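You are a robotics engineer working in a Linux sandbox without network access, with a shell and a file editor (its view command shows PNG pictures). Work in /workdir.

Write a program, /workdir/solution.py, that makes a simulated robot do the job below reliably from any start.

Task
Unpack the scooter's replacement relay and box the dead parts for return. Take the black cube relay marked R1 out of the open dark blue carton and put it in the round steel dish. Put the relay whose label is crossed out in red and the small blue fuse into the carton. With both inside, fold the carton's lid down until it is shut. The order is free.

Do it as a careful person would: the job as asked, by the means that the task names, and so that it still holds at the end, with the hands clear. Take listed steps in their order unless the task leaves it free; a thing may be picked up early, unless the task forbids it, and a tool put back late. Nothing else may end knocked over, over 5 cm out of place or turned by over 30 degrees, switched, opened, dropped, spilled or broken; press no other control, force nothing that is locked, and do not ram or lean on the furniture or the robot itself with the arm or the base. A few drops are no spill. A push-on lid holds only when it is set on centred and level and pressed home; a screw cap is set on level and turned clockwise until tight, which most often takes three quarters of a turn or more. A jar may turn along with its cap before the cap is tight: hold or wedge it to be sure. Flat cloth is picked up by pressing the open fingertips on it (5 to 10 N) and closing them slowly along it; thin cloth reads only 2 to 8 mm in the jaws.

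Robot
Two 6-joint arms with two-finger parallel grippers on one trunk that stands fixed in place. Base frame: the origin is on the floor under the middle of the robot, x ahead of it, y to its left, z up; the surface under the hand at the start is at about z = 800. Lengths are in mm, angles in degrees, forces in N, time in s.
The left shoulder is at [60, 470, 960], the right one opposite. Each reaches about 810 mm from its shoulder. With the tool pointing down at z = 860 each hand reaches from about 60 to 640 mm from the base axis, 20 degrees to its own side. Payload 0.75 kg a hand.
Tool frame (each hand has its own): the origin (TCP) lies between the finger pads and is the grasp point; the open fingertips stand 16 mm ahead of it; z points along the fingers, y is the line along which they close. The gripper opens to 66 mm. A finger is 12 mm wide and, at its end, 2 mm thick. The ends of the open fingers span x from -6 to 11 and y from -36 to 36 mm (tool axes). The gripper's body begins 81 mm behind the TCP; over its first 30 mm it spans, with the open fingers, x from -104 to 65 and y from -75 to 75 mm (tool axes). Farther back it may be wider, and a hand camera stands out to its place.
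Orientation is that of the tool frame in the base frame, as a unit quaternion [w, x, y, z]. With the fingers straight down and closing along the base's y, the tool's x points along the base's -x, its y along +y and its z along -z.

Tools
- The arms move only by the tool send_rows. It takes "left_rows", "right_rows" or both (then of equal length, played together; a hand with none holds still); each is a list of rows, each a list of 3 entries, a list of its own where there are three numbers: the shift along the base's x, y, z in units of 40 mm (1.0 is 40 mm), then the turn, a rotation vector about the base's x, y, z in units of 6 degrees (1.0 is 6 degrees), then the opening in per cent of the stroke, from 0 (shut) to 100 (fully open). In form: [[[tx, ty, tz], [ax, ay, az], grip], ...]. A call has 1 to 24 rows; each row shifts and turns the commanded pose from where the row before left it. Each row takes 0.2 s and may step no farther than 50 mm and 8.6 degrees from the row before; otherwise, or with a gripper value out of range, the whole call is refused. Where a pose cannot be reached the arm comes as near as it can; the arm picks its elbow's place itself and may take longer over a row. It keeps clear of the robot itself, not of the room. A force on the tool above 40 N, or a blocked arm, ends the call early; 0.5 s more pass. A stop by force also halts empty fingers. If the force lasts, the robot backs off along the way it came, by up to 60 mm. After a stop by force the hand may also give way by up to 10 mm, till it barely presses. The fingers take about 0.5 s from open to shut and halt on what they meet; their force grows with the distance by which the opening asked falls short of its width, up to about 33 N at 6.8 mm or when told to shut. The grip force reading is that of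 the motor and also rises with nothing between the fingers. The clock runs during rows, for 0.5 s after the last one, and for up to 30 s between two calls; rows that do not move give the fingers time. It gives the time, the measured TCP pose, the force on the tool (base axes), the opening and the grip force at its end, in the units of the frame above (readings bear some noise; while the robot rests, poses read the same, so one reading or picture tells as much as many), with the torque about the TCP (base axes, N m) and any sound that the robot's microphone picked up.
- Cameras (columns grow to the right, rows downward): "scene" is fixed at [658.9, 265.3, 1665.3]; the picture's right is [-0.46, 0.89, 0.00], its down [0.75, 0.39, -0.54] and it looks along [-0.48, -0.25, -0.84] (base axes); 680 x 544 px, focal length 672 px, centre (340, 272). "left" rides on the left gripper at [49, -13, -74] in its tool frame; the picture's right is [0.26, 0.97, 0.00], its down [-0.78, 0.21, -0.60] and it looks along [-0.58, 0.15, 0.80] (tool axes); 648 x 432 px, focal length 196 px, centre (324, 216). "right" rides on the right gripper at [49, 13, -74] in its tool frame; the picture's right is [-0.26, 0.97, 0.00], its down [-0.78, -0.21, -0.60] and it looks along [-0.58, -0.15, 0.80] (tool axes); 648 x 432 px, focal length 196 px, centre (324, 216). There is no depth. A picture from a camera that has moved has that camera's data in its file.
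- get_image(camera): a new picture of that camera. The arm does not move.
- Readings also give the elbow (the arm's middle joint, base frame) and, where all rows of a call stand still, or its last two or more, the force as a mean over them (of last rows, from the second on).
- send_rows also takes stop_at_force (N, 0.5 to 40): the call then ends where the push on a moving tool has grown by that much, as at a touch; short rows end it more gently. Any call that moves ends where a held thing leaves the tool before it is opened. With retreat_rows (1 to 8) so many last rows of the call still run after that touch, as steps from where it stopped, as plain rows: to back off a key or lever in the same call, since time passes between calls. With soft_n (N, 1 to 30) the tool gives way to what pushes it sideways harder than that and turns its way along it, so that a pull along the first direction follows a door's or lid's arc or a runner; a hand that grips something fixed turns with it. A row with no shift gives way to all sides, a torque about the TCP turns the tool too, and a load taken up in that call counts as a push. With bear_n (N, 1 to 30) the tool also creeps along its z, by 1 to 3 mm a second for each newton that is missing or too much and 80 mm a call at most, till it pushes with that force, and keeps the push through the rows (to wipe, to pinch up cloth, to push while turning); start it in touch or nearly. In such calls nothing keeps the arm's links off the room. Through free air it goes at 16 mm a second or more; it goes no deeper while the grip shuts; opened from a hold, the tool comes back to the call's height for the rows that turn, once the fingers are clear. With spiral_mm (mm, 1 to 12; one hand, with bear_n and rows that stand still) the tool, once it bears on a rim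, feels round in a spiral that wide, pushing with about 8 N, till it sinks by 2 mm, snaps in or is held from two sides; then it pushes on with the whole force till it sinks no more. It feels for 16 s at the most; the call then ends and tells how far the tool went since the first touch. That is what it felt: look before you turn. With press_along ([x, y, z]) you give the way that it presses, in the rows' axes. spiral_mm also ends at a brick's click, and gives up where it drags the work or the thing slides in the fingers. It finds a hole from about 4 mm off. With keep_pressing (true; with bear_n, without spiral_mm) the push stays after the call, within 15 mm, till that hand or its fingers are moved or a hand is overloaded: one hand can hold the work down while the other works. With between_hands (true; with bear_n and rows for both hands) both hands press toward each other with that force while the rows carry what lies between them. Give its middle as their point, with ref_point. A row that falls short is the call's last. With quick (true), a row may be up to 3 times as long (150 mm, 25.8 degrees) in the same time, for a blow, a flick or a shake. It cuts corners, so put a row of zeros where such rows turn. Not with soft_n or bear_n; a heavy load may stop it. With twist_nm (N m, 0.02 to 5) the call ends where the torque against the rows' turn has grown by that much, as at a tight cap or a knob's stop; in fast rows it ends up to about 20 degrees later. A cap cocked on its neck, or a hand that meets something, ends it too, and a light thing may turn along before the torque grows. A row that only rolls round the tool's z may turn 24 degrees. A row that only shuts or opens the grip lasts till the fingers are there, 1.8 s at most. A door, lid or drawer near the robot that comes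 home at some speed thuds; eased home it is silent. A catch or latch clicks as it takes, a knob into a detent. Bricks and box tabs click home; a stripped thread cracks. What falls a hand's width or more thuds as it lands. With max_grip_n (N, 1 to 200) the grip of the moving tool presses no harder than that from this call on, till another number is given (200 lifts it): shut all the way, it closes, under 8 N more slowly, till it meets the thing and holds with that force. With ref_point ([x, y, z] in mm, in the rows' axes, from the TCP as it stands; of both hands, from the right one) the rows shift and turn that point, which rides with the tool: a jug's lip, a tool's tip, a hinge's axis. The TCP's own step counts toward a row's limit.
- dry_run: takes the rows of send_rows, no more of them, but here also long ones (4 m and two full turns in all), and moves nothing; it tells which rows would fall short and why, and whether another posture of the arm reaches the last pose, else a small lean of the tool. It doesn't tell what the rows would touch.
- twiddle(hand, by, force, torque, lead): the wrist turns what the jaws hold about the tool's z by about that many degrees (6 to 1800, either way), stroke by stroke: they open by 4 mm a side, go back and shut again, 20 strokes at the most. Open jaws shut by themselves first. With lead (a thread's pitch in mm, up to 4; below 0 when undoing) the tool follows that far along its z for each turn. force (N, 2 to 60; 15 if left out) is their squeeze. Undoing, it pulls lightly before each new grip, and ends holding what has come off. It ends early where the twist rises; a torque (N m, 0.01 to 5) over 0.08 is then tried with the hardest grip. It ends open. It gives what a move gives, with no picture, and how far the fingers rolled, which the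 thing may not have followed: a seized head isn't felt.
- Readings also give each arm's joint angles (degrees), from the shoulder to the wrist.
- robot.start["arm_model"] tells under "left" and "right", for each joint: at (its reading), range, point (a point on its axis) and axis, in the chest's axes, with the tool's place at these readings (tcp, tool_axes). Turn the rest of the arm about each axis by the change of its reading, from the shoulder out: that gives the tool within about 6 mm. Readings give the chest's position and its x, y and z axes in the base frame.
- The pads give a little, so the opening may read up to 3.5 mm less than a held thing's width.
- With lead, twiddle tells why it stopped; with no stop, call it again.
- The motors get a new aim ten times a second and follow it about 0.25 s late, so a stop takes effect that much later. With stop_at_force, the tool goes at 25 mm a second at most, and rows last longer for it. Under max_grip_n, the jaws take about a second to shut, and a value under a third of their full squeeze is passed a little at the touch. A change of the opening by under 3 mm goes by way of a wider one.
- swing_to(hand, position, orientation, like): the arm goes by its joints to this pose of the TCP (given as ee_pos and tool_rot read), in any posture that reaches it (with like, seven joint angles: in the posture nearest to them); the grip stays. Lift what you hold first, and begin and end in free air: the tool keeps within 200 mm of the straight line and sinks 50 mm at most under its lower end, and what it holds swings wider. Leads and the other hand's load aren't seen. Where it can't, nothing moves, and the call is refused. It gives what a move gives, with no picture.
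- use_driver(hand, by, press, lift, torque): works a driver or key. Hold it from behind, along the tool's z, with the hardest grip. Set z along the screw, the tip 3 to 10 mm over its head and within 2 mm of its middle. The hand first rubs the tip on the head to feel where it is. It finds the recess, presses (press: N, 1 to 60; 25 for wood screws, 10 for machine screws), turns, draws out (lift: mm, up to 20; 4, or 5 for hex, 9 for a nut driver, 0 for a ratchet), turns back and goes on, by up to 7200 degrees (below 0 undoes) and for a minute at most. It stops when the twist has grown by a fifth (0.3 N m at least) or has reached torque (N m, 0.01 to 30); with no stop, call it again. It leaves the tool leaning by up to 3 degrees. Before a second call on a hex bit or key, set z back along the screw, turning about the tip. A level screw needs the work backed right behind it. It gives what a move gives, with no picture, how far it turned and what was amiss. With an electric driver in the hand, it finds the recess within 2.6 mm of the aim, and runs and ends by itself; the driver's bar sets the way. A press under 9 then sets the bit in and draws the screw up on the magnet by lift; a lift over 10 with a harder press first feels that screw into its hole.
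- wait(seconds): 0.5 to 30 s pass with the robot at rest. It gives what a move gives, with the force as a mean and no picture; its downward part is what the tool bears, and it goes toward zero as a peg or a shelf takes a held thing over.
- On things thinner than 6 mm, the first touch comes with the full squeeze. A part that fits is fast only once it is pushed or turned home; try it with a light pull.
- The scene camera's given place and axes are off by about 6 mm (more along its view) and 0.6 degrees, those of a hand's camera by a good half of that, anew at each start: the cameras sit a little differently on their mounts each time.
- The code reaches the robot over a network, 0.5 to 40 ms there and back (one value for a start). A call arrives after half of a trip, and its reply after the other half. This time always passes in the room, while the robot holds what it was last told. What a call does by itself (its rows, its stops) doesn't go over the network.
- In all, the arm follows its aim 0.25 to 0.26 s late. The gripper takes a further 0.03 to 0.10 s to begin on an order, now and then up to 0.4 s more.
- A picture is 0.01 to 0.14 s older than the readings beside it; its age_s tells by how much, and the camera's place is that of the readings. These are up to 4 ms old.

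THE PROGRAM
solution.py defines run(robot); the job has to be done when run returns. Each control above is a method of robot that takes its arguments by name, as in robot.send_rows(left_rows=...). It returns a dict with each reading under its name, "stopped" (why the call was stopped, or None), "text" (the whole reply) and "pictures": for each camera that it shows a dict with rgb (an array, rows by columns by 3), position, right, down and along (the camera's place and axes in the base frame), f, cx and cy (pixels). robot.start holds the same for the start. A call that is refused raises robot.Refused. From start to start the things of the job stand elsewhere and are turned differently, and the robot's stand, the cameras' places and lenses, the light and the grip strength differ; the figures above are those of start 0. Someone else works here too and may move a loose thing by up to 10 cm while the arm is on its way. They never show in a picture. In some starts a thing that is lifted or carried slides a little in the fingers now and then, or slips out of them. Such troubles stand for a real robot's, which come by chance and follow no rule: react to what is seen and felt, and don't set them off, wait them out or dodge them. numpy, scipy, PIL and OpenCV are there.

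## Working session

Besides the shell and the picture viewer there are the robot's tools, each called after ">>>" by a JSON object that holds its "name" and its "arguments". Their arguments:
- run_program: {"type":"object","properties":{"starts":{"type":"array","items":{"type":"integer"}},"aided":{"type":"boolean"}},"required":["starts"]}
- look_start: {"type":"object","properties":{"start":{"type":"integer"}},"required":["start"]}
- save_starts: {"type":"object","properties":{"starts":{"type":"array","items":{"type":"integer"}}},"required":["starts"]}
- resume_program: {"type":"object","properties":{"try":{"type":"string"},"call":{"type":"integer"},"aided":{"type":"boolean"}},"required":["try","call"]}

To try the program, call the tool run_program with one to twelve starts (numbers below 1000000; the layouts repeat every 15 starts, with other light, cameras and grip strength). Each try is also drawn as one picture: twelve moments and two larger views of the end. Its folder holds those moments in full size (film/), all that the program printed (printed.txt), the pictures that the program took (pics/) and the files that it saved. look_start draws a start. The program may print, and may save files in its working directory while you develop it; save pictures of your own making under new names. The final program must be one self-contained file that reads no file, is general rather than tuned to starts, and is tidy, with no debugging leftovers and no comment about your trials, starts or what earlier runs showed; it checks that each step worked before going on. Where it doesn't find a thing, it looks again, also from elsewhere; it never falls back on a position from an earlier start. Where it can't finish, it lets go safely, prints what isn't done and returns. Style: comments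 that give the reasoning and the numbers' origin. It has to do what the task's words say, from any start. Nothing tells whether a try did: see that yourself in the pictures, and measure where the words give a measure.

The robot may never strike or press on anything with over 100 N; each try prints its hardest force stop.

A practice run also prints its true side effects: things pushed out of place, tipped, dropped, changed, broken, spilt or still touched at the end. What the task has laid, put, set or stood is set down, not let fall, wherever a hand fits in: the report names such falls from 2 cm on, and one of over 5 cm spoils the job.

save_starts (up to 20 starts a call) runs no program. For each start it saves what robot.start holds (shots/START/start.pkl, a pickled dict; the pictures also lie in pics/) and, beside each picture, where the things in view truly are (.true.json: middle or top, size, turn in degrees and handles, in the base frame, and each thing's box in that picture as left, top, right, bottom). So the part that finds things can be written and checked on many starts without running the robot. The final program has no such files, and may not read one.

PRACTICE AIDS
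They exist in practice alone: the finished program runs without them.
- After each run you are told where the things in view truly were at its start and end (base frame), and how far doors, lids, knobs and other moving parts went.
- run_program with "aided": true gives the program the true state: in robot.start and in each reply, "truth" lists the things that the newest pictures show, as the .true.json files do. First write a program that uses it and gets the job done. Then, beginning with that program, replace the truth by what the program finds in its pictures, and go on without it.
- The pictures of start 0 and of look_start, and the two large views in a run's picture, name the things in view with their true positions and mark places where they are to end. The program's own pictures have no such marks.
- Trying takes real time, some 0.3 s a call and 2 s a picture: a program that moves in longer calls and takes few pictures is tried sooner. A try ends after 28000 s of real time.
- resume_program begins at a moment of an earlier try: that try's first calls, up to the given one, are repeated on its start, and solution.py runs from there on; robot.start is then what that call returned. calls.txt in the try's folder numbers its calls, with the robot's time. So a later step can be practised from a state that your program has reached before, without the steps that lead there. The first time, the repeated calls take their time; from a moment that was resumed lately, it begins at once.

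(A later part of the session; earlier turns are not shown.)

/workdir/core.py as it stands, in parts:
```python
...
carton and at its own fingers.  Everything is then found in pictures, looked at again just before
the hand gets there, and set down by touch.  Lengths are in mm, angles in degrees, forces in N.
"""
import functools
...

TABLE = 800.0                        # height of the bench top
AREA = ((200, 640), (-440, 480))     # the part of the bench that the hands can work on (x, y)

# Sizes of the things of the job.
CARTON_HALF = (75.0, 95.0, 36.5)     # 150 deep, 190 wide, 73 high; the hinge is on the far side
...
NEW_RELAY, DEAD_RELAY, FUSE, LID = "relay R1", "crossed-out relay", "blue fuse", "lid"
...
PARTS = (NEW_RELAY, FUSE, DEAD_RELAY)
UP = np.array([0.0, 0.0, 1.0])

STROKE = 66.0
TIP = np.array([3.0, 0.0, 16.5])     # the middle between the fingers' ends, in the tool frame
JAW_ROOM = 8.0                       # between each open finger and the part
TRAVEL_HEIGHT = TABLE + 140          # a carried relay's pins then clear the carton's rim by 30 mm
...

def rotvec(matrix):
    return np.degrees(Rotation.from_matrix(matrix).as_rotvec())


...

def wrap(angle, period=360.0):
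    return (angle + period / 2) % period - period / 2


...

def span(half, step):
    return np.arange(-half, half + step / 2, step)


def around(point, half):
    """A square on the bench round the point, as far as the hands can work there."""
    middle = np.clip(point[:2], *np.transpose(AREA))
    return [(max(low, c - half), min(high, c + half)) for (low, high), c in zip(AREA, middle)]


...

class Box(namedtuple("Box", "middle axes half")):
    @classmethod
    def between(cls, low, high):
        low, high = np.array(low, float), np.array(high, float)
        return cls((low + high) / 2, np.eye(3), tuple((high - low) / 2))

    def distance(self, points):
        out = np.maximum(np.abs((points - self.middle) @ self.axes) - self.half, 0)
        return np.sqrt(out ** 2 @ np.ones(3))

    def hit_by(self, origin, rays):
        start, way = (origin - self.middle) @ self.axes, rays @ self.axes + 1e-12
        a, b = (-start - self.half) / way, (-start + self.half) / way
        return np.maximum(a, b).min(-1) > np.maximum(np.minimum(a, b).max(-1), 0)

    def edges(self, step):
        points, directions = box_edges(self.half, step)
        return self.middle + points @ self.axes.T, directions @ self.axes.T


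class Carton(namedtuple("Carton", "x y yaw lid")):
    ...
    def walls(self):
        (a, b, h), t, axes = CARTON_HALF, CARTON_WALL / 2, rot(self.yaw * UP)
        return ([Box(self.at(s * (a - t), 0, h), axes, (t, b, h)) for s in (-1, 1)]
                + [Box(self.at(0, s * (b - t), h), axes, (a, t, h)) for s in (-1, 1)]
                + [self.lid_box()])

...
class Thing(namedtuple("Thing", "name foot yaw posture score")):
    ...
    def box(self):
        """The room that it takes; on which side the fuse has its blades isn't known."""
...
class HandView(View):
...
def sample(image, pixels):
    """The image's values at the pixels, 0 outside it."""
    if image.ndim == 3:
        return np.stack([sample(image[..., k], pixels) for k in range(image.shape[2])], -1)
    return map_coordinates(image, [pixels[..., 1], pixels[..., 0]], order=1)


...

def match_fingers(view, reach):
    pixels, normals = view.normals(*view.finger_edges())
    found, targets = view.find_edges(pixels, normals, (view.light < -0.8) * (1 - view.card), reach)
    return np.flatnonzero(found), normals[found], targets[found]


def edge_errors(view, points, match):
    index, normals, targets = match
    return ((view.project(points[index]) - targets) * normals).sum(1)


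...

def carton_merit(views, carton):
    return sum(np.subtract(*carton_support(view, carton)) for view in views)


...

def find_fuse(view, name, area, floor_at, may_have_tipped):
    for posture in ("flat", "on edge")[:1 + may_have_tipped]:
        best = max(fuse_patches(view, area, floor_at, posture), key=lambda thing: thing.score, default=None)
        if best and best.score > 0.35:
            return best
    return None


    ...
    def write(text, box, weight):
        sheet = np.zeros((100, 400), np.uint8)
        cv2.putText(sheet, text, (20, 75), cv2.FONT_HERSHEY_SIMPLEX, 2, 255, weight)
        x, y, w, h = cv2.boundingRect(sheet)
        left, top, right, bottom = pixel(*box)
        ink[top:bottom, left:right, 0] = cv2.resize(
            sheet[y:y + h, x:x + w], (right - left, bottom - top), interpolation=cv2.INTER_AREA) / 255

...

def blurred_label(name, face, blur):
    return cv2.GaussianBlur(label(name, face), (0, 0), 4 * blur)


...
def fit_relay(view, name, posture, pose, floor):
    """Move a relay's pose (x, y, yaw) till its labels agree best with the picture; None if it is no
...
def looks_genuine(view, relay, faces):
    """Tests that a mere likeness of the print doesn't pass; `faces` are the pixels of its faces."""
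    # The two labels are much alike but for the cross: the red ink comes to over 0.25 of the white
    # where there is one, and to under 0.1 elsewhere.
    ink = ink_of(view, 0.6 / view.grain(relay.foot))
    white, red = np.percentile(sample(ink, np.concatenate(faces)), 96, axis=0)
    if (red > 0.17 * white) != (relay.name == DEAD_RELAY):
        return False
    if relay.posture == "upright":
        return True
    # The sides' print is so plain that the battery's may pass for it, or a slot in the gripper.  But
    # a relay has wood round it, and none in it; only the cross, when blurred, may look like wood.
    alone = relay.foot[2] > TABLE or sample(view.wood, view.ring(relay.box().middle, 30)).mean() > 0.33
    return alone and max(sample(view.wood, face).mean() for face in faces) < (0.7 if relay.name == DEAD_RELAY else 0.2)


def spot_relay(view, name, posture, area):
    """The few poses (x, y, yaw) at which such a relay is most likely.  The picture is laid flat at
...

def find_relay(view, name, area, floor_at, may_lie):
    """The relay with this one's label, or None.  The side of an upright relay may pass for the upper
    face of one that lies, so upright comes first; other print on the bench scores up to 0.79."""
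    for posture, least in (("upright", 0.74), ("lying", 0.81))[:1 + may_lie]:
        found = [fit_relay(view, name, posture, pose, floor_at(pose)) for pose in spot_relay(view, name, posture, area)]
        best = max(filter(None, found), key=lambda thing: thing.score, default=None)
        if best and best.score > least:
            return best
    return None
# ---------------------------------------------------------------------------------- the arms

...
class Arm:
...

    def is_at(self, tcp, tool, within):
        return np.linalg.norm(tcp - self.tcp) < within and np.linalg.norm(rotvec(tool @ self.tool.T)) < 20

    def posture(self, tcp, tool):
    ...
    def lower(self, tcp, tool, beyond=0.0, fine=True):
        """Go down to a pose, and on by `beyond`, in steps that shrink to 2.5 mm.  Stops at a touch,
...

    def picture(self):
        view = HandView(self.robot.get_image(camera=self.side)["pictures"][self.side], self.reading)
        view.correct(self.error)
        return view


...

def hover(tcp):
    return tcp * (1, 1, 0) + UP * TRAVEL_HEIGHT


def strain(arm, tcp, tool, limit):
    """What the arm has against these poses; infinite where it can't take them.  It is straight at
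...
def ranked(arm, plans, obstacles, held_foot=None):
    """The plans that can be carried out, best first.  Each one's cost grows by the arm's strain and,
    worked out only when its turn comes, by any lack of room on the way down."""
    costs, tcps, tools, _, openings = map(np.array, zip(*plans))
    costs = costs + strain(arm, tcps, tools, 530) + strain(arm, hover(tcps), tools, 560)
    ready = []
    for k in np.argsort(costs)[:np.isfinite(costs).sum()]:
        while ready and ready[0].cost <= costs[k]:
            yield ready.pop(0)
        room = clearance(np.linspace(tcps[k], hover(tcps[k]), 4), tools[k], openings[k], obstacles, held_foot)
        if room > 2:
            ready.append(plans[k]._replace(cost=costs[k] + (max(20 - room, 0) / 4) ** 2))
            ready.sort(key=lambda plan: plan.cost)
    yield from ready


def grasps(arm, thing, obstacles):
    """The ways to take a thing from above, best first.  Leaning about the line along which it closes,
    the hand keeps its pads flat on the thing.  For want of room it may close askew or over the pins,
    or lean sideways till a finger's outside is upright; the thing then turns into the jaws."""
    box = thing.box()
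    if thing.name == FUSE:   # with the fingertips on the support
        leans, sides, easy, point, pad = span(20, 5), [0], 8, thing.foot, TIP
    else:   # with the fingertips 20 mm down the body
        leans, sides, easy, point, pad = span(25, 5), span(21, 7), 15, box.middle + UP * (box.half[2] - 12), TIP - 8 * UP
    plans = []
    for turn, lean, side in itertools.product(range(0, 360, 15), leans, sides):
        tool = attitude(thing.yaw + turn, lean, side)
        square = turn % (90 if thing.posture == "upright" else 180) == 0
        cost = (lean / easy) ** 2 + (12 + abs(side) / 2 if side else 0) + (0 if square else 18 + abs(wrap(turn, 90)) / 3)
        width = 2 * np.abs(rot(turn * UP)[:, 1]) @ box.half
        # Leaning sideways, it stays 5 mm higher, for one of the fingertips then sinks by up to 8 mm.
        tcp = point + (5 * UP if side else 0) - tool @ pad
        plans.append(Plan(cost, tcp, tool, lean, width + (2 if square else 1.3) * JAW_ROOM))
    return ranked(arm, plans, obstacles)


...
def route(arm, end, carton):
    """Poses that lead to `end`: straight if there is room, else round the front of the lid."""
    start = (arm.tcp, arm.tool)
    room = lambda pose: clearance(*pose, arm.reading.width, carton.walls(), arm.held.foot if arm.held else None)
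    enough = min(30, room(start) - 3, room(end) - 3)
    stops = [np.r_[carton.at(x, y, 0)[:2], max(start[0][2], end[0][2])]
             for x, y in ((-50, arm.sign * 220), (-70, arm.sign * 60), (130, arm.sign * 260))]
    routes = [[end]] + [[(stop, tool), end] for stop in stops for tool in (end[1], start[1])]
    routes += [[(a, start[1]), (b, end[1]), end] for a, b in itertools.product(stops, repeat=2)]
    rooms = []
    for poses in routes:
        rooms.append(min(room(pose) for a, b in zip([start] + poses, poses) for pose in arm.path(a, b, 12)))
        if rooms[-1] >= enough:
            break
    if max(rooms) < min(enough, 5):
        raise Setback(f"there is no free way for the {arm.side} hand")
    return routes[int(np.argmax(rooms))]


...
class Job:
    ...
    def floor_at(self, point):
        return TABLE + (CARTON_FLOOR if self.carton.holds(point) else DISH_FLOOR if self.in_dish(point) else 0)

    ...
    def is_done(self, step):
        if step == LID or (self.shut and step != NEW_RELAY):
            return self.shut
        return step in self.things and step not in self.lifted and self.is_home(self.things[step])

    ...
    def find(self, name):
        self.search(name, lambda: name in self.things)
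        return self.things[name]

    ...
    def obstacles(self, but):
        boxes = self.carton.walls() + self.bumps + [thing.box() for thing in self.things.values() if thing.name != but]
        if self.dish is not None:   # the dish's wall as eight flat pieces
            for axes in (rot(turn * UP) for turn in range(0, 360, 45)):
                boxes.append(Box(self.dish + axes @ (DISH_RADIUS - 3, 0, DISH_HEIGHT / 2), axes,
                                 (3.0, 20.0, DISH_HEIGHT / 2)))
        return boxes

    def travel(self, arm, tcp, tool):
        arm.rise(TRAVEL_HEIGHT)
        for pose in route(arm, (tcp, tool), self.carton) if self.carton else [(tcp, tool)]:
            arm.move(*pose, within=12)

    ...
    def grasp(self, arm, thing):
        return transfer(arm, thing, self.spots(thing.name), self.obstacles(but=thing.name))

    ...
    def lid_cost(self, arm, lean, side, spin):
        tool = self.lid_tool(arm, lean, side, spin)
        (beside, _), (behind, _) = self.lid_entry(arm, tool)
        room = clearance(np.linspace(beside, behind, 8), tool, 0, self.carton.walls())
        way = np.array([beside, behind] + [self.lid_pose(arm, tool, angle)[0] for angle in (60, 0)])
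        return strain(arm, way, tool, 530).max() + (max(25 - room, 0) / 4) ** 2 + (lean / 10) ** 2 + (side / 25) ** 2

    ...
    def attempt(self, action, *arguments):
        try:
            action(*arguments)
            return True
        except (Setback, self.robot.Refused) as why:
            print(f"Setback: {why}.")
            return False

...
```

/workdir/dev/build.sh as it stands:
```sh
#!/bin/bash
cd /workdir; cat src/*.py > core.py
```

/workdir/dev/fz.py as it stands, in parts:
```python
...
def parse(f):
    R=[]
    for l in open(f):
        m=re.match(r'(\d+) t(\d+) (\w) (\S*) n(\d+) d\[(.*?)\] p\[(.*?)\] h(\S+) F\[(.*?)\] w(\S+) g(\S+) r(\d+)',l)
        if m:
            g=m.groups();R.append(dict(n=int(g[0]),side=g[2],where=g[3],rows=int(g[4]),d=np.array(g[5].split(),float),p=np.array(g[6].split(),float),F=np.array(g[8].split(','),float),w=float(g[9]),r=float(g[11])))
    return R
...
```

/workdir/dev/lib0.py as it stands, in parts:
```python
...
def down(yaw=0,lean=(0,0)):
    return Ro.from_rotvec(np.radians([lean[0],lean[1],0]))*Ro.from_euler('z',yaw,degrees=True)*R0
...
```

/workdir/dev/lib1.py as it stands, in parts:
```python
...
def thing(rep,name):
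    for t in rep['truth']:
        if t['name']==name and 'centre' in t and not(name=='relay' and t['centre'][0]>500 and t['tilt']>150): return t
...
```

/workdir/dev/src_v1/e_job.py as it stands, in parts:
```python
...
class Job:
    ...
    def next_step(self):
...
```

```bash
cd /workdir && cat src/e_job.py
```

```text
# ---------------------------------------------------------------------------------- the job

class Job:
    """The steps of the job, and how things stand."""

    def __init__(self, robot):
        self.robot = robot
        self.arms = [Arm(robot, side) for side in ("left", "right")]
        self.start_views = {arm: [HandView(robot.start["pictures"][arm.side], arm.reading)] for arm in self.arms}
        self.scene_error = np.zeros(6)
        self.carton = self.dish = None
        self.things = {}      # the parts as last seen
        self.touched = set()  # the parts not seen upright since a hand was at them: they may lie
        self.lifted = set()   # the parts that were lifted and have not been set down since
        self.bumps = []       # where a finger came down on something unknown
        self.searched = 0     # how many places were looked from in this step
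        self.shut = False

    def in_dish(self, point):
        return self.dish is not None and np.linalg.norm((point - self.dish)[:2]) < DISH_RADIUS - 12

    def floor_at(self, point):
        return TABLE + (CARTON_FLOOR if self.carton.holds(point) else DISH_FLOOR if self.in_dish(point) else 0)

    def is_home(self, thing):
        return self.in_dish(thing.foot) if thing.name == NEW_RELAY else self.carton.holds(thing.foot)

    def is_done(self, step):
        if step == LID or (self.shut and step != NEW_RELAY):
            return self.shut
        return step in self.things and step not in self.lifted and self.is_home(self.things[step])

    # ------------------------------------------------------------------------------ looking

    def scene(self):
        view = View(self.robot.get_image(camera="scene")["pictures"]["scene"])
        view.correct(self.scene_error)
        return view

    def view_from(self, arm, x, y, z, turn, lean):
        """Bring the hand to a place given from the carton, y toward the arm's own side."""
        self.travel(arm, *arm.at_ease(self.carton.at(x, arm.sign * y, z), turn, lean))

    def calibrate(self, arm):
        """Look at the carton from afar, then from ever nearer with the wrist at different turns.
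        All of the hand but its fingers stays above the open lid, which is 224 mm high."""
        views, scene = self.start_views.pop(arm, []) + [arm.picture()], self.scene()
        known = self.scene_error if any(other.calibrated for other in self.arms) else None
        if known is None:
            self.carton = guess_carton([scene] + views, LID_OPEN)
        else:
            self.track_carton(scene)
        self.carton, self.scene_error, arm.error = calibrate(scene, views, self.carton, known)
        for place in ((-10, 200, 200, 45, 0), (-40, 70, 200, 100, 0), (-25, 25, 150, 55, 12)):
            self.view_from(arm, *place)
            views.append(arm.picture())
        self.carton, self.scene_error, arm.error = calibrate(scene, views, self.carton, known)
        if not carton_fits(views, self.carton, least=30 * len(views)):
            raise Setback("the pictures of the carton don't agree")
        arm.calibrated = True
        self.note(scene)
        self.note(views[-1])

    def move_carton(self, carton):
        """Take the carton to be at a new place; what lies in it has gone with it."""
        for name, thing in self.things.items():
            if self.carton.holds(thing.foot):
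                self.things[name] = thing._replace(foot=carton.at(*self.carton.local(thing.foot)),
                                                   yaw=thing.yaw + carton.yaw - self.carton.yaw)
        self.carton = carton

    def track_carton(self, view):
        """The carton is loose, so its place is checked in every picture.  A hand's camera, being
        near, also refines it; where it sees too little, the scene camera is asked too."""
        near = isinstance(view, HandView)
        carton = fit_carton([view], self.carton)
        if carton_fits([view], carton, least=30):
            if near or not carton_fits([view], self.carton):
                self.move_carton(carton)
            return
        views = [view, self.scene()] if near else [view]
        if not carton_fits(views, self.carton, slack=15):   # more than the calibration leaves
            carton = fit_carton(views, guess_carton(views, self.carton.lid))
            if carton_merit(views, carton) > carton_merit(views, self.carton) + 20:
                self.move_carton(carton)

    def note(self, view, area=AREA):
        """Add what the picture shows in this area.  What is known already is only refined: where
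        it is hidden, a lookalike elsewhere must not take its place."""
        dish = find_dish(view, area if self.dish is None else around(self.dish, 20))
        if dish is not None:
            self.dish = dish
        for name in PARTS[:1] if self.shut else PARTS:
            if not any(arm.held and arm.held.name == name for arm in self.arms):
                where = around(self.things[name].foot, 25) if name in self.things else area
                found = (find_fuse if name == FUSE else find_relay)(view, name, where, self.floor_at, name in self.touched)
                if found:
                    self.things[name] = found
                    if found.posture == "upright":
                        self.touched.discard(name)

    def look(self, arm):
        """Look round the hand, as far as a thing may have been moved or may have bounced."""
        view = arm.picture()
        self.track_carton(view)
        self.note(view, around(arm.tcp, 170))

    def overview(self):
        """With the arms out of the way, find everything anew; what is hidden keeps its place."""
        for arm in self.arms:
            self.park(arm)
        view = self.scene()
        self.track_carton(view)
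        things, dish, self.things, self.dish = self.things, self.dish, {}, None
        self.note(view)
        self.things, self.dish = {**things, **self.things}, dish if self.dish is None else self.dish
        return view

    def search(self, what, is_found):
        """Look over the whole bench, then with each hand into the carton and round it.  A further
        search in the same step goes on from the next of these, so that it sees something new."""
        places = ((-30, 25, 160, 55), (-10, 60, 160, 130), (-30, 210, 180, 45), (110, 230, 190, 90), (40, 330, 180, 45))
        lookouts = [None] + list(itertools.product(self.arms, places))
        for _ in lookouts:
            if is_found():
                return
            lookout, self.searched = lookouts[self.searched % len(lookouts)], self.searched + 1
            if lookout is None:
                self.overview()
            else:
                arm, place = lookout
                self.activate(arm)
                self.view_from(arm, *place, 10)
                self.look(arm)
        if not is_found():
            raise Setback(f"the {what} is nowhere to be seen")

    def find(self, name):
        self.search(name, lambda: name in self.things)
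        return self.things[name]

    def see(self, arm, name):
        """The part as the hand's camera shows it now."""
        self.things.pop(name, None)
        self.look(arm)
        if name not in self.things:
            raise Setback(f"the {name} is not where it was")
        return self.things[name]

    # ------------------------------------------------------------------------------ moving

    def obstacles(self, but):
        boxes = self.carton.walls() + self.bumps + [thing.box() for thing in self.things.values() if thing.name != but]
        if self.dish is not None:   # the dish's wall as eight flat pieces
            for axes in (rot(turn * UP) for turn in range(0, 360, 45)):
                boxes.append(Box(self.dish + axes @ (DISH_RADIUS - 3, 0, DISH_HEIGHT / 2), axes,
                                 (3.0, 20.0, DISH_HEIGHT / 2)))
        return boxes

    def travel(self, arm, tcp, tool):
        arm.rise(TRAVEL_HEIGHT)
        for pose in route(arm, (tcp, tool), self.carton) if self.carton else [(tcp, tool)]:
            arm.move(*pose, within=12)

    def park(self, arm):
        """To its own side, out of the other hand's way and the scene camera's, looking inward."""
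        pose = np.array([220, arm.sign * 310, TABLE + 270]), attitude(arm.sign * 90)
        if not arm.is_at(*pose, within=25):
            arm.rise(TRAVEL_HEIGHT)
            if not arm.held:   # shut fingers would hide the middle of the hand's picture
                arm.opening = STROKE
            self.travel(arm, *pose)

    def activate(self, arm):
        """Make room for this arm, and calibrate it when it is first needed."""
        for other in self.arms:
            if other is not arm or not arm.calibrated:
                self.park(other)
        if not arm.calibrated:
            self.calibrate(arm)

    # ------------------------------------------------------------------------------ the parts

    def spots(self, name):
        """Where the part may be set down: mid-dish, or in the carton clear of the lid."""
        if name == NEW_RELAY:
            return [self.dish + UP * DISH_FLOOR]
        return [self.carton.at(x, y, CARTON_FLOOR) for x, y in grid((-30, -10, 10), span(36, 12))]

    def grasp(self, arm, thing):
        return transfer(arm, thing, self.spots(thing.name), self.obstacles(but=thing.name))

    def pick(self, arm, thing):
        """Look from above till the hand stands over the part, and once more just over it."""
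        name = thing.name
        arm.rise(TRAVEL_HEIGHT)
        for looks in range(5):
            plan = self.grasp(arm, thing)
            if plan is None:
                raise Setback(f"the {arm.side} hand can't get at the {name}")
            arm.opening = plan.opening
            if looks and arm.is_at(hover(plan.tcp), plan.tool, within=20):
                break
            self.travel(arm, hover(plan.tcp), plan.tool)
            thing = self.see(arm, name)
            if self.is_done(name):
                return
        else:
            raise Setback(f"the {name} doesn't keep its place")
        arm.move(hover(plan.tcp), plan.tool, within=5)
        if arm.lower(plan.tcp + 32 * UP, plan.tool, fine=False):
            raise Setback(f"something is in the way over the {name}")
        seen = self.see(arm, name)
        turn = wrap(seen.yaw - thing.yaw, 90 if thing.posture == "upright" else 180)
        if np.linalg.norm(seen.foot - thing.foot) > 9 or abs(turn) > 15 or seen.box().half != thing.box().half:
            raise Setback(f"the {name} has moved")
        plan = plan._replace(tcp=plan.tcp + seen.foot - thing.foot, tool=rot(turn * UP) @ plan.tool)
        arm.move(np.r_[plan.tcp[:2], arm.tcp[2]], plan.tool, within=2.5)
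        self.touched.add(name)
        # The fuse is 5 mm thick, less than the doubt about the height: the tips feel for the bench.
        if arm.lower(plan.tcp, plan.tool, beyond=12 if name == FUSE else 0) and arm.tcp[2] > plan.tcp[2] + 9:
            self.bumps += [Box(arm.tcp + arm.tool @ (TIP + (0, y, 0)), np.eye(3), (3.0, 3.0, 3.0))
                           for y in (-arm.opening / 2, arm.opening / 2)]
            raise Setback(f"a finger came down on something beside the {name}")
        grasp = plan._replace(tcp=arm.tcp, tool=arm.tool)
        del self.things[name]
        arm.jaws(0)
        arm.jaws(0)   # they may start up to 0.5 s late
        width = arm.reading.width
        # The pads give up to 3.5 mm; the fuse may be held by its thin way.
        if not (2.5 if name == FUSE else 24) < width < plan.opening - JAW_ROOM:
            arm.jaws(plan.opening)
            raise Setback(f"the jaws closed to {width:.0f} mm, which is not the {name}")
        arm.held, self.bumps = holding(seen, grasp._replace(opening=width + 2 * JAW_ROOM)), []
        self.lifted.add(name)
        arm.rise(TRAVEL_HEIGHT)

    def set_down(self, arm, plan, early):
        """Lower the held part till it touches, at most `early` above the plan, and let go."""
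        name = arm.held.name
        arm.move(hover(plan.tcp), plan.tool, within=5)
        # It may have slid down in the fingers, so the small steps begin 6 mm early.
        if not arm.lower(plan.tcp + 6 * UP, plan.tool, beyond=22) or arm.tcp[2] > plan.tcp[2] + early:
            raise Setback(f"the {name} did not touch down where it should")
        if name == FUSE:   # the fingertips touch too, and would drag the carton as they open
            arm.shift(10 * UP)   # the rest of the friction's way
        arm.held = None
        self.lifted.discard(name)
        arm.jaws(plan.opening)
        arm.rise(TRAVEL_HEIGHT)

    def put(self, arm, tries):
        """Carry the held part over its place, look, set it down, and look again."""
        name = arm.held.name
        self.track_carton(self.scene())
        for looks in range(5):
            plan = placing(arm, arm.held, self.spots(name), self.obstacles(but=name))
            if plan is None:
                raise Setback(f"there is no room to set the {name} down")
            if looks and arm.is_at(hover(plan.tcp), plan.tool, within=20):
                break
            self.travel(arm, hover(plan.tcp), plan.tool)
            if name == NEW_RELAY:
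                self.dish = None
            self.look(arm)
            if name == NEW_RELAY and self.dish is None:
                raise Setback("the dish is not where it was")
        else:
            raise Setback(f"the place for the {name} doesn't keep still")
        # An early touch may be the dish's rim; if it comes again after a new look, the part has slid.
        self.set_down(arm, plan, early=22 if tries else 12)
        self.look(arm)

    def stow(self, name, tries):
        """Bring one part to its place and see it there.  One that fell there is set down anew."""
        if name == NEW_RELAY:
            self.search("dish", lambda: self.dish is not None)
        arm = next((arm for arm in self.arms if arm.held), None)
        if arm is None:
            thing = self.find(name)
            plans = {arm: self.grasp(arm, thing) for arm in self.arms}
            if self.is_home(thing) and (name not in self.lifted or tries > 3 or not any(plans.values())):
                self.lifted.discard(name)
                return
            if not any(plans.values()):
                del self.things[name]
                raise Setback(f"neither hand can get at the {name}")
            arm = min(self.arms, key=lambda arm: plans[arm].cost if plans[arm] else np.inf)
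            self.activate(arm)
            self.pick(arm, self.things[name])
        if arm.held:
            self.activate(arm)
            self.put(arm, tries)
        if not self.is_home(self.find(name)):
            raise Setback(f"the {name} is not in its place")

    # ------------------------------------------------------------------------------ the lid

    def lid_pose(self, arm, tool, angle, radius=125.0, y=55.0):
        """The pose that has the shut fingers' ends on the outside of a lid at this angle."""
        a = np.radians(angle)
        tip = self.carton.at(CARTON_HALF[0] - radius * np.cos(a), arm.sign * y, LID_HEIGHT + 2 + radius * np.sin(a))
        return tip - tool @ TIP, tool

    def lid_entry(self, arm, tool):
        """Beside the lid and then behind it: from above, the arm would not reach."""
        return [self.lid_pose(arm, tool, self.carton.lid + 24, 138, y) for y in (170, 55)]

    def lid_tool(self, arm, lean, side, spin):
        """The fingers lean away from the arm's shoulder, and the camera is on the outer side."""
        return attitude(self.carton.yaw, lean, -arm.sign * side) @ rot(-arm.sign * spin * UP)

    def lid_cost(self, arm, lean, side, spin):
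        tool = self.lid_tool(arm, lean, side, spin)
        (beside, _), (behind, _) = self.lid_entry(arm, tool)
        room = clearance(np.linspace(beside, behind, 8), tool, 0, self.carton.walls())
        way = np.array([beside, behind] + [self.lid_pose(arm, tool, angle)[0] for angle in (60, 0)])
        return strain(arm, way, tool, 530).max() + (max(25 - room, 0) / 4) ** 2 + (lean / 10) ** 2 + (side / 25) ** 2

    def shut_lid(self, tries):
        """Fold the lid down with the shut fingers, along its arc, so as not to shove the carton."""
        if tries:
            self.check_lid()
        else:
            self.overview()
        if not all(map(self.is_done, PARTS)):
            raise Setback("a part has left its place")
        choices = itertools.product(self.arms, (0, 8, 16, 24), (15, 25, 35, 45), (45, 90))
        arm, *angles = min(choices, key=lambda choice: self.lid_cost(*choice))
        self.activate(arm)
        arm.opening = 0
        for _ in range(3):
            carton, tool = self.carton, self.lid_tool(arm, *angles)
            self.travel(arm, *self.lid_entry(arm, tool)[0])
            self.track_carton(self.scene())
            if np.linalg.norm(np.subtract(self.carton, carton)) < 15:
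                break
        else:
            raise Setback("the carton doesn't keep its place")
        for pose in self.lid_entry(arm, tool):
            arm.move(*pose, step=20)
        for angle in np.arange(self.carton.lid, 10, -14):
            arm.move(*self.lid_pose(arm, tool, angle), within=None, step=8)
            self.carton = self.carton._replace(lid=angle)
        tcp = self.lid_pose(arm, tool, 0)[0]
        pressed = arm.lower(tcp, tool, beyond=12) and arm.tcp[2] < tcp[2] + 8
        self.carton = self.carton._replace(lid=0.0)
        self.check_lid()
        if not pressed or self.carton.lid > 5:
            raise Setback("the lid is not shut")
        self.shut = True

    def check_lid(self):
        """With the hands clear, measure the lid's angle from the scene and from both sides."""
        views = [self.overview()] + [arm.picture() for arm in self.arms if arm.calibrated]
        self.carton = fit_lid(views, self.carton)

    # ------------------------------------------------------------------------------ the whole

    def attempt(self, action, *arguments):
        try:
            action(*arguments)
            return True
        except (Setback, self.robot.Refused) as why:
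            print(f"Setback: {why}.")
            return False

    def take_step(self, step, tries):
        if not any(arm.calibrated for arm in self.arms):
            self.activate(self.arms[tries % 2])
        if step == LID:
            self.shut_lid(tries)
            print("The lid is shut.")
        else:
            self.stow(step, tries)
            print(f"The {step} is in its place.")
        self.searched = 0

    def put_back(self, arm):
        """Let go of a part that can't be brought to its place, where it was taken from."""
        if arm.held:
            plan = arm.held.grasp
            self.activate(arm)
            self.travel(arm, hover(plan.tcp), plan.tool)
            self.set_down(arm, plan, early=np.inf)

    def work(self):
        """Take the first step that isn't done, up to 8 times; the lid only when all parts are in."""
        tries = Counter()
        while True:
            undone = [step for step in PARTS if not self.is_done(step)] or [LID] * (not self.shut)
            held = [arm.held.name for arm in self.arms if arm.held]
            step = next((step for step in held or undone if tries[step] < 8), None)
            if step is None:
                break
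            self.attempt(self.take_step, step, tries[step])
            tries[step] += 1
            for arm in self.arms:
                if tries[step] == 8:
                    any(self.attempt(self.put_back, arm) for _ in range(3))
        for arm in self.arms:
            any(self.attempt(self.park, arm) for _ in range(3))
        for step in PARTS + (LID,):
            if not self.is_done(step):
                print("Not done: the lid is not shut." if step == LID else f"Not done: the {step} is not in its place.")


def run(robot):
    Job(robot).work()
```

```bash
cd /workdir && awk 'length > 120 {print FILENAME": "FNR": "length}' src/*.py; python -m pyflakes core.py 2>&1 | head; python - <<'E'
import ast,re,collections
src=open('core.py').read()
t=ast.parse(src)
names=[]
for n in ast.walk(t):
    if isinstance(n,(ast.FunctionDef,ast.ClassDef)): names.append(n.name)
for n in t.body:
    if isinstance(n,ast.Assign):
        for x in ast.walk(n.targets[0]):
            if isinstance(x,ast.Name): names.append(x.id)
    if isinstance(n,(ast.Import,ast.ImportFrom)):
        for a in n.names: names.append(a.asname or a.name)
for n in sorted(set(names)):
    c=len(re.findall(r'\b'+n+r'\b',src))
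    if c<2: print('unused',n)
# unused args/locals
for f in ast.walk(t):
    if isinstance(f,ast.FunctionDef):
        loads={x.id for x in ast.walk(f) if isinstance(x,ast.Name) and isinstance(x.ctx,ast.Load)}
        stores={x.id for x in ast.walk(f) if isinstance(x,ast.Name) and isinstance(x.ctx,ast.Store)}|{a.arg for a in f.args.args}
        for s in stores-loads-{'_','self'}: print(f.name,'unused',s)
E
sed -n 140,150p src/b_vision.py; cat dev/stub.py; cat dev/exp_slip.py; cat dev/exp_move.py
```

```text
src/d_plan.py: 72: 121
src/d_plan.py: 77: 121
src/e_job.py: 96: 123
python3.13: No module named pyflakes
unused run
find_fuse unused name
    index = np.flatnonzero((ahead != covered(-0.3)) & (ahead == covered(margin)) & (ahead != covered(-margin))
                           & view.shows(pixels, 5) & ~sliver)
    return index, pixels[index], np.where(ahead[:, None], -normals, normals)[index], margin[index]


def match_carton(view, carton, reach):
    """Pairs the carton's outline with edges in the picture: indices, normals and found pixels."""
    index, pixels, normals, _ = carton_outline(view, carton)
    found, targets = view.find_edges(pixels, normals, view.maybe_card, reach)
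    return index[found], normals[found], targets[found]

import sys; sys.path.insert(0,'/workdir/dev')
from harness import run
# development only: each part falls once on its way; the job has to recover
import sys; sys.path.insert(0,'/workdir/dev')
import harness, numpy as np
from core import *
def run(robot):
    rng=np.random.default_rng(int(abs(robot.start['left_ee_pos'][1])*10))
    harness.run(robot,None,{n:[str(rng.choice(['pick/rise','put/travel']))] for n in PARTS})
# development only: the beliefs are made wrong by up to 10 cm just before the hand sets off, as if the thing had been moved
import sys; sys.path.insert(0,'/workdir/dev')
import harness, numpy as np
from core import *
def run(robot):
    rng=np.random.default_rng(int(abs(robot.start['left_ee_pos'][1])*10))
    def off():
        a=rng.uniform(0,2*np.pi);return rng.uniform(30,100)*np.array([np.cos(a),np.sin(a),0])
    def patch(J):
        class K(J):
            done=set();arm_carton=False
            def wrong_carton(s):
                d=off();d[0]=min(d[0],35);c=s.carton;s.carton=c._replace(x=c.x+d[0],y=c.y+d[1],yaw=c.yaw+rng.uniform(-15,15));print('TEST carton',d.round());return d
            def pick(s,arm,t):
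                if ('pick',t.name) not in s.done:
                    s.done.add(('pick',t.name));d=s.wrong_carton() if t.name==NEW_RELAY else off()
                    t=s.things[t.name]=t._replace(foot=t.foot+d,yaw=t.yaw+rng.uniform(-30,30));print('TEST',t.name,d.round())
                super().pick(arm,t)
            def put(s,arm,tries):
                n=arm.held.name
                if ('put',n) not in s.done:
                    s.done.add(('put',n))
                    if n==NEW_RELAY: d=off();s.dish=s.dish+d;print('TEST dish',d.round())
                    else: s.arm_carton=True
                super().put(arm,tries)
            def track_carton(s,view):
                super().track_carton(view)
                if s.arm_carton:
                    s.arm_carton=False;d=s.wrong_carton()
                    for n,t in s.things.items():
                        if n!=NEW_RELAY and t.foot[2]>803: s.things[n]=t._replace(foot=t.foot+d)
            def shut_lid(s,tries):
                s.arm_carton=not tries;super().shut_lid(tries)
        return K
    harness.run(robot,patch)
```

```bash
cd /workdir && cp -r src src_024 && python - <<'E'
import re
def sub(fn, pairs):
    s=open(fn).read()
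    for a,b in pairs:
        assert s.count(a)==1,(fn,a,s.count(a))
        s=s.replace(a,b)
    open(fn,'w').write(s)

sub('src/a_head.py',[
('''the hand gets there, and set down by touch.  Lengths are in mm, angles in degrees, forces in N.
"""''','''the hand gets there, and set down by touch.  A step that fails raises a Setback; the job then looks
at how things stand and goes on from there.  Lengths are in mm, angles in degrees, forces in N.
"""'''),
('''TABLE = 800.0                        # height of the bench top''','''TABLE = 800.0                        # height of the bench top, as the robot's description gives it'''),
('''# Sizes of the things of the job.''','''# The measured sizes of the things of the job; their places are always found in pictures.'''),
('''STROKE = 66.0
''','''STROKE = 66.0                        # the gripper's full opening
'''),
('''JAW_ROOM = 8.0                       # between each open finger and the part''','''JAW_ROOM = 8.0                       # between each open finger and the part: twice the aim's doubt'''),
('''def rotvec(matrix):
''','''def rotvec(matrix):
    """Rotation vector, in degrees, of a rotation matrix."""
'''),
('''def wrap(angle, period=360.0):
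''','''def wrap(angle, period=360.0):
    """The angle brought to within half a period of zero."""
'''),
('''def span(half, step):
''','''def span(half, step):
    """The values from -half to half, both included."""
'''),
('''class Box(namedtuple("Box", "middle axes half")):
''','''class Box(namedtuple("Box", "middle axes half")):
    """A box: its middle, its axes as columns, and half its size along each."""

'''),
])

sub('src/b_vision.py',[
('''def find_fuse(view, name, area, floor_at, may_have_tipped):
    for posture in ("flat", "on edge")[:1 + may_have_tipped]:
''','''def find_fuse(view, area, floor_at, may_have_tipped):
    """The fuse, or None.  A score of 0.35 allows for a patch that is 6 mm off its size."""
    for posture in ("flat", "on edge") if may_have_tipped else ("flat",):
'''),
('''    return alone and max(sample(view.wood, face).mean() for face in faces) < (0.7 if relay.name == DEAD_RELAY else 0.2)
''','''    wood = max(sample(view.wood, face).mean() for face in faces)
    return alone and wood < (0.7 if relay.name == DEAD_RELAY else 0.2)
'''),
('''def find_relay(view, name, area, floor_at, may_lie):
    """The relay with this one's label, or None.  The side of an upright relay may pass for the upper
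    face of one that lies, so upright comes first; other print on the bench scores up to 0.79."""
    for posture, least in (("upright", 0.74), ("lying", 0.81))[:1 + may_lie]:
        found = [fit_relay(view, name, posture, pose, floor_at(pose)) for pose in spot_relay(view, name, posture, area)]
        best = max(filter(None, found), key=lambda thing: thing.score, default=None)
        if best and best.score > least:
            return best
    return None
''','''def find_relay(view, name, area, floor_at, may_have_tipped):
    """The relay with this one's label, or None.  The side of an upright relay may pass for the upper
    face of one that lies, so upright comes first.  The sides' plainer print has to match better,
    since other lettering on the bench can correlate with it by nearly 0.8."""
    for posture in ("upright", "lying") if may_have_tipped else ("upright",):
        found = [fit_relay(view, name, posture, pose, floor_at(pose))
                 for pose in spot_relay(view, name, posture, area)]
        best = max(filter(None, found), key=lambda thing: thing.score, default=None)
        if best and best.score > (0.74 if posture == "upright" else 0.81):
            return best
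    return None


def find_part(view, name, area, floor_at, may_have_tipped):
    """The part as this picture shows it in the area, or None; `floor_at` gives a point's support."""
    if name == FUSE:
        return find_fuse(view, area, floor_at, may_have_tipped)
    return find_relay(view, name, area, floor_at, may_have_tipped)
'''),
('''def match_fingers(view, reach):
''','''def match_fingers(view, reach):
    """The same for the outline of the hand's own black fingers."""
'''),
('''def edge_errors(view, points, match):
''','''def edge_errors(view, points, match):
    """How far, in pixels, the matched points lie across the edges that were found for them."""
'''),
('''def carton_merit(views, carton):
''','''def carton_merit(views, carton):
    """The points that speak for it less those that speak against it."""
'''),
('''def blurred_label(name, face, blur):
''','''def blurred_label(name, face, blur):
    """The print as a camera sees it with a blur of so many mm."""
'''),
])

sub('src/d_plan.py',[
('''    if thing.name == FUSE:   # with the fingertips on the support
        leans, sides, easy, point, pad = span(20, 5), [0], 8, thing.foot, TIP
    else:   # with the fingertips 20 mm down the body
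        leans, sides, easy, point, pad = span(25, 5), span(21, 7), 15, box.middle + UP * (box.half[2] - 12), TIP - 8 * UP
''','''    if thing.name == FUSE:   # with the fingertips on the support, so as upright as may be
        leans, easy_lean, sides = span(20, 5), 8, [0]
        point, pad = thing.foot, TIP
    else:   # with the fingertips 20 mm down the body
        leans, easy_lean, sides = span(25, 5), 15, span(21, 7)
        point, pad = box.middle + UP * (box.half[2] - 12), TIP - 8 * UP
'''),
('''        cost = (lean / easy) ** 2 + (12 + abs(side) / 2 if side else 0) + (0 if square else 18 + abs(wrap(turn, 90)) / 3)
''','''        # The last resorts cost as much as having only 6 mm of room (sideways) or 3 mm (askew).
        cost = ((lean / easy_lean) ** 2 + (12 + abs(side) / 2 if side else 0)
                + (0 if square else 18 + abs(wrap(turn, 90)) / 3))
'''),
('''def hover(tcp):
''','''def hover(tcp):
    """The point at travel height over this one."""
'''),
('''    """The plans that can be carried out, best first.  Each one's cost grows by the arm's strain and,
    worked out only when its turn comes, by any lack of room on the way down."""''',
'''    """The plans that can be carried out, best first.  Each one's cost grows by the arm's strain and,
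    worked out only when its turn comes, by any lack of room on the way down: 20 mm are plenty, even
    for a joint that sticks, and under 2 mm the hand would touch."""'''),
('''    enough = min(30, room(start) - 3, room(end) - 3)
    stops =''','''    enough = min(30, room(start) - 3, room(end) - 3)
    # Stops on the way, from the carton's middle: beside it, over its front edge, beside the lid.
    stops ='''),
])

sub('src/c_arm.py',[
('''    def is_at(self, tcp, tool, within):
''','''    def is_at(self, tcp, tool, within):
        """Is the hand near enough to this pose that what it sees from here holds there too?"""
'''),
('''    def picture(self):
''','''    def picture(self):
        """A new picture of this hand's camera, placed by the calibration."""
'''),
])

sub('src/e_job.py',[
('''    def in_dish(self, point):
''','''    def in_dish(self, point):
        """Is the point over the dish, so far in that a relay there is not on the rim?"""
'''),
('''    def floor_at(self, point):
''','''    def floor_at(self, point):
        """The height of what a part at this point rests on."""
'''),
('''    def is_done(self, step):
        if step == LID or (self.shut and step != NEW_RELAY):
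''','''    def is_done(self, step):
        if step == LID or (self.shut and step != NEW_RELAY):   # the lid hides what was seen under it
'''),
('''            if not any(arm.held and arm.held.name == name for arm in self.arms):
                where = around(self.things[name].foot, 25) if name in self.things else area
                found = (find_fuse if name == FUSE else find_relay)(view, name, where, self.floor_at, name in self.touched)
                if found:
                    self.things[name] = found
                    if found.posture == "upright":
                        self.touched.discard(name)
''','''            if name in self.held():
                continue
            where = around(self.things[name].foot, 25) if name in self.things else area
            found = find_part(view, name, where, self.floor_at, may_have_tipped=name in self.touched)
            if found:
                self.things[name] = found
                if found.posture == "upright":
                    self.touched.discard(name)
'''),
('''    def in_dish(self, point):''','''    def held(self):
        """The names of the parts that are in a hand."""
        return [arm.held.name for arm in self.arms if arm.held]

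    def in_dish(self, point):'''),
('''        """Look round the hand, as far as a thing may have been moved or may have bounced."""''',
'''        """Look round the hand, as far as a thing may have been moved (100 mm) or have bounced."""'''),
('''        places = ((-30, 25, 160, 55), (-10, 60, 160, 130), (-30, 210, 180, 45), (110, 230, 190, 90), (40, 330, 180, 45))
''','''        places = ((-30, 25, 160, 55), (-10, 60, 160, 130),                        # into the carton
                  (-30, 210, 180, 45), (110, 230, 190, 90), (40, 330, 180, 45))   # beside and behind it
'''),
('''    def find(self, name):
''','''    def find(self, name):
        """The part as last seen; it is searched for if it has been lost from sight."""
'''),
('''    def obstacles(self, but):
''','''    def obstacles(self, but):
        """Boxes round all that the hand must keep clear of, but for the part of that name."""
'''),
('''    def travel(self, arm, tcp, tool):
''','''    def travel(self, arm, tcp, tool):
        """Go to a pose over the top of everything but the lid, and round that."""
'''),
('''        """Where the part may be set down: mid-dish, or in the carton clear of the lid."""''',
'''        """Where the part may be set down: mid-dish, or in the carton where the hand has room between
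        the walls and in front of the lid."""'''),
('''    def grasp(self, arm, thing):
''','''    def grasp(self, arm, thing):
        """This arm's best plan to take the part so that it can also set it down, or None."""
'''),
('''        if arm.lower(plan.tcp + 32 * UP, plan.tool, fine=False):''',
'''        # 32 mm short of the grasp, the fingertips are still 12 mm or more over the part.
        if arm.lower(plan.tcp + 32 * UP, plan.tool, fine=False):'''),
('''        """The pose that has the shut fingers' ends on the outside of a lid at this angle."""''',
'''        """The pose that has the shut fingers' ends on the outside of a lid at this angle: 25 mm short
        of its free edge, for leverage, and 40 mm in from the edge on the arm's side."""'''),
('''        """Beside the lid and then behind it: from above, the arm would not reach."""''',
'''        """Beside the lid and then behind it, by 24 degrees or some 55 mm: from above, the arm would
        not reach."""'''),
('''    def lid_cost(self, arm, lean, side, spin):
''','''    def lid_cost(self, arm, lean, side, spin):
        """What speaks against folding the lid so: the arm's strain, lack of room, and the lean."""
'''),
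('''    def attempt(self, action, *arguments):
        try:
            action(*arguments)
            return True
        except (Setback, self.robot.Refused) as why:
            print(f"Setback: {why}.")
            return False

    def take_step(self, step, tries):
''','''    def attempt(self, action, *arguments, times=1):
        """Do something, up to so many times till it works, and tell of each setback."""
        for _ in range(times):
            try:
                action(*arguments)
                return
            except (Setback, self.robot.Refused) as why:
                print(f"Setback: {why}.")

    def take_step(self, step, tries):
        """Bring a part to its place or shut the lid; `tries` counts how often that was begun before."""
'''),
('''    def work(self):
        """Take the first step that isn't done, up to 8 times; the lid only when all parts are in."""
        tries = Counter()
        while True:
            undone = [step for step in PARTS if not self.is_done(step)] or [LID] * (not self.shut)
            held = [arm.held.name for arm in self.arms if arm.held]
            step = next((step for step in held or undone if tries[step] < 8), None)
            if step is None:
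                break
            self.attempt(self.take_step, step, tries[step])
            tries[step] += 1
            for arm in self.arms:
                if tries[step] == 8:
                    any(self.attempt(self.put_back, arm) for _ in range(3))
        for arm in self.arms:
            any(self.attempt(self.park, arm) for _ in range(3))
        for step in PARTS + (LID,):
            if not self.is_done(step):
                print("Not done: the lid is not shut." if step == LID else f"Not done: the {step} is not in its place.")
''','''    def next_step(self, tries):
        """The first open step that has tries left, or None.  What is in a hand comes first, and the
        lid only when all parts are in their places."""
        steps = self.held() or [step for step in PARTS if not self.is_done(step)] or [LID]
        return next((step for step in steps if not self.is_done(step) and tries[step] < MOST_TRIES), None)

    def work(self):
        tries = Counter()
        while step := self.next_step(tries):
            self.attempt(self.take_step, step, tries[step])
            tries[step] += 1
            if tries[step] == MOST_TRIES:
                for arm in self.arms:
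                    self.attempt(self.put_back, arm, times=3)
        for arm in self.arms:
            self.attempt(self.park, arm, times=3)
        for name in PARTS:
            if not self.is_done(name):
                print(f"Not done: the {name} is not in its place.")
        if not self.shut:
            print("Not done: the lid is not shut.")
'''),
])
sub('src/a_head.py',[('''UP = np.array([0.0, 0.0, 1.0])

''','''MOST_TRIES = 8                       # of one step: enough for a few mishaps in a row
UP = np.array([0.0, 0.0, 1.0])

''')])
E
bash dev/build.sh; awk 'length > 116 {print FILENAME": "FNR": "length": "$0}' core.py; cat dev/harness.py; python -c "import core"; python --version
```

```text
core.py: 1140: 119:         boxes = self.carton.walls() + self.bumps + [thing.box() for thing in self.things.values() if thing.name != but]
core.py: 1312: 117:         return strain(arm, way, tool, 530).max() + (max(25 - room, 0) / 4) ** 2 + (lean / 10) ** 2 + (side / 25) ** 2
"""Dev wrapper: logs every call, saves every picture with the state, compares sightings with the truth."""
import sys,pickle,time,traceback,numpy as np
sys.path.insert(0,'/workdir')
import core
np.set_printoptions(precision=1,suppress=True,linewidth=220)
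class Tee:
    def __init__(s,*f):s.f=f
    def write(s,x):[f.write(x) for f in s.f]
    def flush(s):[f.flush() for f in s.f]
class Proxy:
    def __init__(s,r,log):
        s.r=r;s.start=r.start;s.Refused=r.Refused;s.log=log;s.n=0;s.last=r.start;s.truth=None;s.job=None;s.k=0;s.drops={};s.rng=np.random.default_rng(int(abs(r.start['left_ee_pos'][0])*10))
    def where(s): return '/'.join(f.name for f in traceback.extract_stack() if f.filename.endswith('core.py') and f.name not in('work','attempt','take_step','send','run','<genexpr>'))
    def send_rows(s,**kw):
        side='left' if 'left_rows' in kw else 'right';rows=kw[side+'_rows'];a=s.job.arms[side=='right']
        if a.held and s.drops.get(a.held.name) and len(rows)>=3 and s.drops[a.held.name][0] in s.where():
            s.drops[a.held.name].pop(0);k=int(s.rng.integers(len(rows)//3,len(rows)));op=(a.reading.width+8)/.66
            rows=[[r[0],r[1],op if i>=k else r[2]] for i,r in enumerate(rows[:k+2])][:20]+[[[0,0,0],[0,0,0],g] for g in (op,0,0,0)]
            kw={side+'_rows':rows};print('      TEST drop of',a.held.name,'at row',k,file=s.log)
        rep=s.r.send_rows(**kw);s.last=rep;s.n+=1
        p,R=core.Reading(rep,side,a.model).corrected(a.error)
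        ex=[l for l in rep['text'].split('\n') if not l.startswith(('left_','right_','t:','chest','left joints','right joints'))]
        print(f"{s.n} t{rep['t']:.0f} {side[0]} {s.where()} n{len(rows)} d{np.sum([r[0] for r in rows],0)*40} p{p} h{np.degrees(np.arctan2(R[1,0],R[0,0])):.0f} F{rep[side+'_force']} w{rep[side+'_gripper_width']} g{rep[side+'_grip_force']} r{a.posture(p,R)[0]:.0f}",ex or '',file=s.log)
        return rep
    def get_image(s,camera):
        rep=s.r.get_image(camera=camera);s.truth=rep.get('truth');s.n+=1;s.k+=1;j=s.job
        pickle.dump(dict(s.last,pictures=rep['pictures'],truth=s.truth,arm_model=s.start['arm_model'],errors=[a.error for a in j.arms],scene_error=j.scene_error,carton=j.carton and tuple(j.carton),dish=j.dish,where=s.where()),open(f'snap_{s.n:03d}_{camera}.pkl','wb'))
        print(f"{s.n} PIC {camera} {s.where()}",file=s.log)
        if s.truth: print('      truth',' '.join(f"{t['name'][:7]}{np.array(t['centre'])}{t.get('yaw',t.get('now'))}/{t.get('tilt','')}" for t in s.truth if 'centre' in t and t['name'] in('relay','crossed-out relay','blown fuse','steel dish','controller carton','carton lid') and not(t['name']=='relay' and t['tilt']>170 and t['centre'][0]>500)),file=s.log)
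        return rep
def run(robot,patch=None,drops=None,resume=None):
    log=open('log.txt','w',buffering=1);out=sys.stdout;sys.stdout=Tee(out,log)
    P=Proxy(robot,log);pickle.dump(dict(robot.start),open('start.pkl','wb'))
    class J(core.Job):
        def note(s,view,*a,**k):
            old=dict(s.things);super().note(view,*a,**k);seen={n:t for n,t in s.things.items() if old.get(n) is not t}
            print('      seen',' '.join(f"{n[:7]}{t.foot}{t.yaw:.0f} {t.posture} {t.score:.2f}" for n,t in seen.items()),'dish',s.dish,'carton',np.array(s.carton),core.carton_support(view,s.carton),file=log)
        def grasp(s,arm,thing):
            p=super().grasp(arm,thing)
            if p: print(f"      plan {arm.side} {thing.name} c{p.cost:.1f} lean{p.lean:.0f} side{np.degrees(np.arcsin(p.tool[2,1])):.0f} turn{core.wrap(np.degrees(np.arctan2(-p.tool[1,1],-p.tool[0,1]))-90-thing.yaw):.0f} open{p.opening:.0f}",file=log)
            return p
        def calibrate(s,arm):
            try: super().calibrate(arm)
            finally: print('      calib',arm.side,arm.error,s.scene_error,np.array(s.carton),file=log)
    if patch: J=patch(J)
    if drops: P.drops=drops
    if resume:   # (run, snap number, parts that fell)
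        import glob
        P.start={**pickle.load(open(f'/workdir/runs/{resume[0]}/start.pkl','rb')),**{k:v for k,v in robot.start.items() if k not in('pictures','arm_model')}};P.last=P.start
    P.job=j=J(P);t=time.process_time()
    if resume:
        d=pickle.load(open(glob.glob(f'/workdir/runs/{resume[0]}/snap_{resume[1]:03d}_*')[0],'rb'))
        j.carton=core.Carton(*d['carton']);j.dish=d['dish'];j.scene_error=d['scene_error'];j.start_views={a:[] for a in j.arms}
        for a,e in zip(j.arms,d['errors']): a.error=e;a.calibrated=bool(e.any())
        j.touched=set(resume[2]);j.lifted=set(resume[2])
    try: j.work()
    finally:
        print(f'calls {P.n} pics {P.k} cpu {time.process_time()-t:.0f}');sys.stdout=out
Python 3.13.15
```

```bash
cd /workdir && python - <<'E'
def sub(fn, pairs):
    s=open(fn).read()
    for a,b in pairs:
        assert s.count(a)==1,(fn,a,s.count(a))
        s=s.replace(a,b)
    open(fn,'w').write(s)
sub('src/e_job.py',[
('''        boxes = self.carton.walls() + self.bumps + [thing.box() for thing in self.things.values() if thing.name != but]
''','''        boxes = self.carton.walls() + self.bumps
        boxes += [thing.box() for thing in self.things.values() if thing.name != but]
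'''),
('''        return strain(arm, way, tool, 530).max() + (max(25 - room, 0) / 4) ** 2 + (lean / 10) ** 2 + (side / 25) ** 2
''','''        return (strain(arm, way, tool, 530).max() + (max(25 - room, 0) / 4) ** 2
                + (lean / 10) ** 2 + (side / 25) ** 2)
'''),
])
E
bash dev/build.sh; cp core.py solution.py; grep -n -i -E "start [0-9]|trial|debug|earlier run|TODO|open\(|pickle|truth" solution.py
```

```text
(no output)
```

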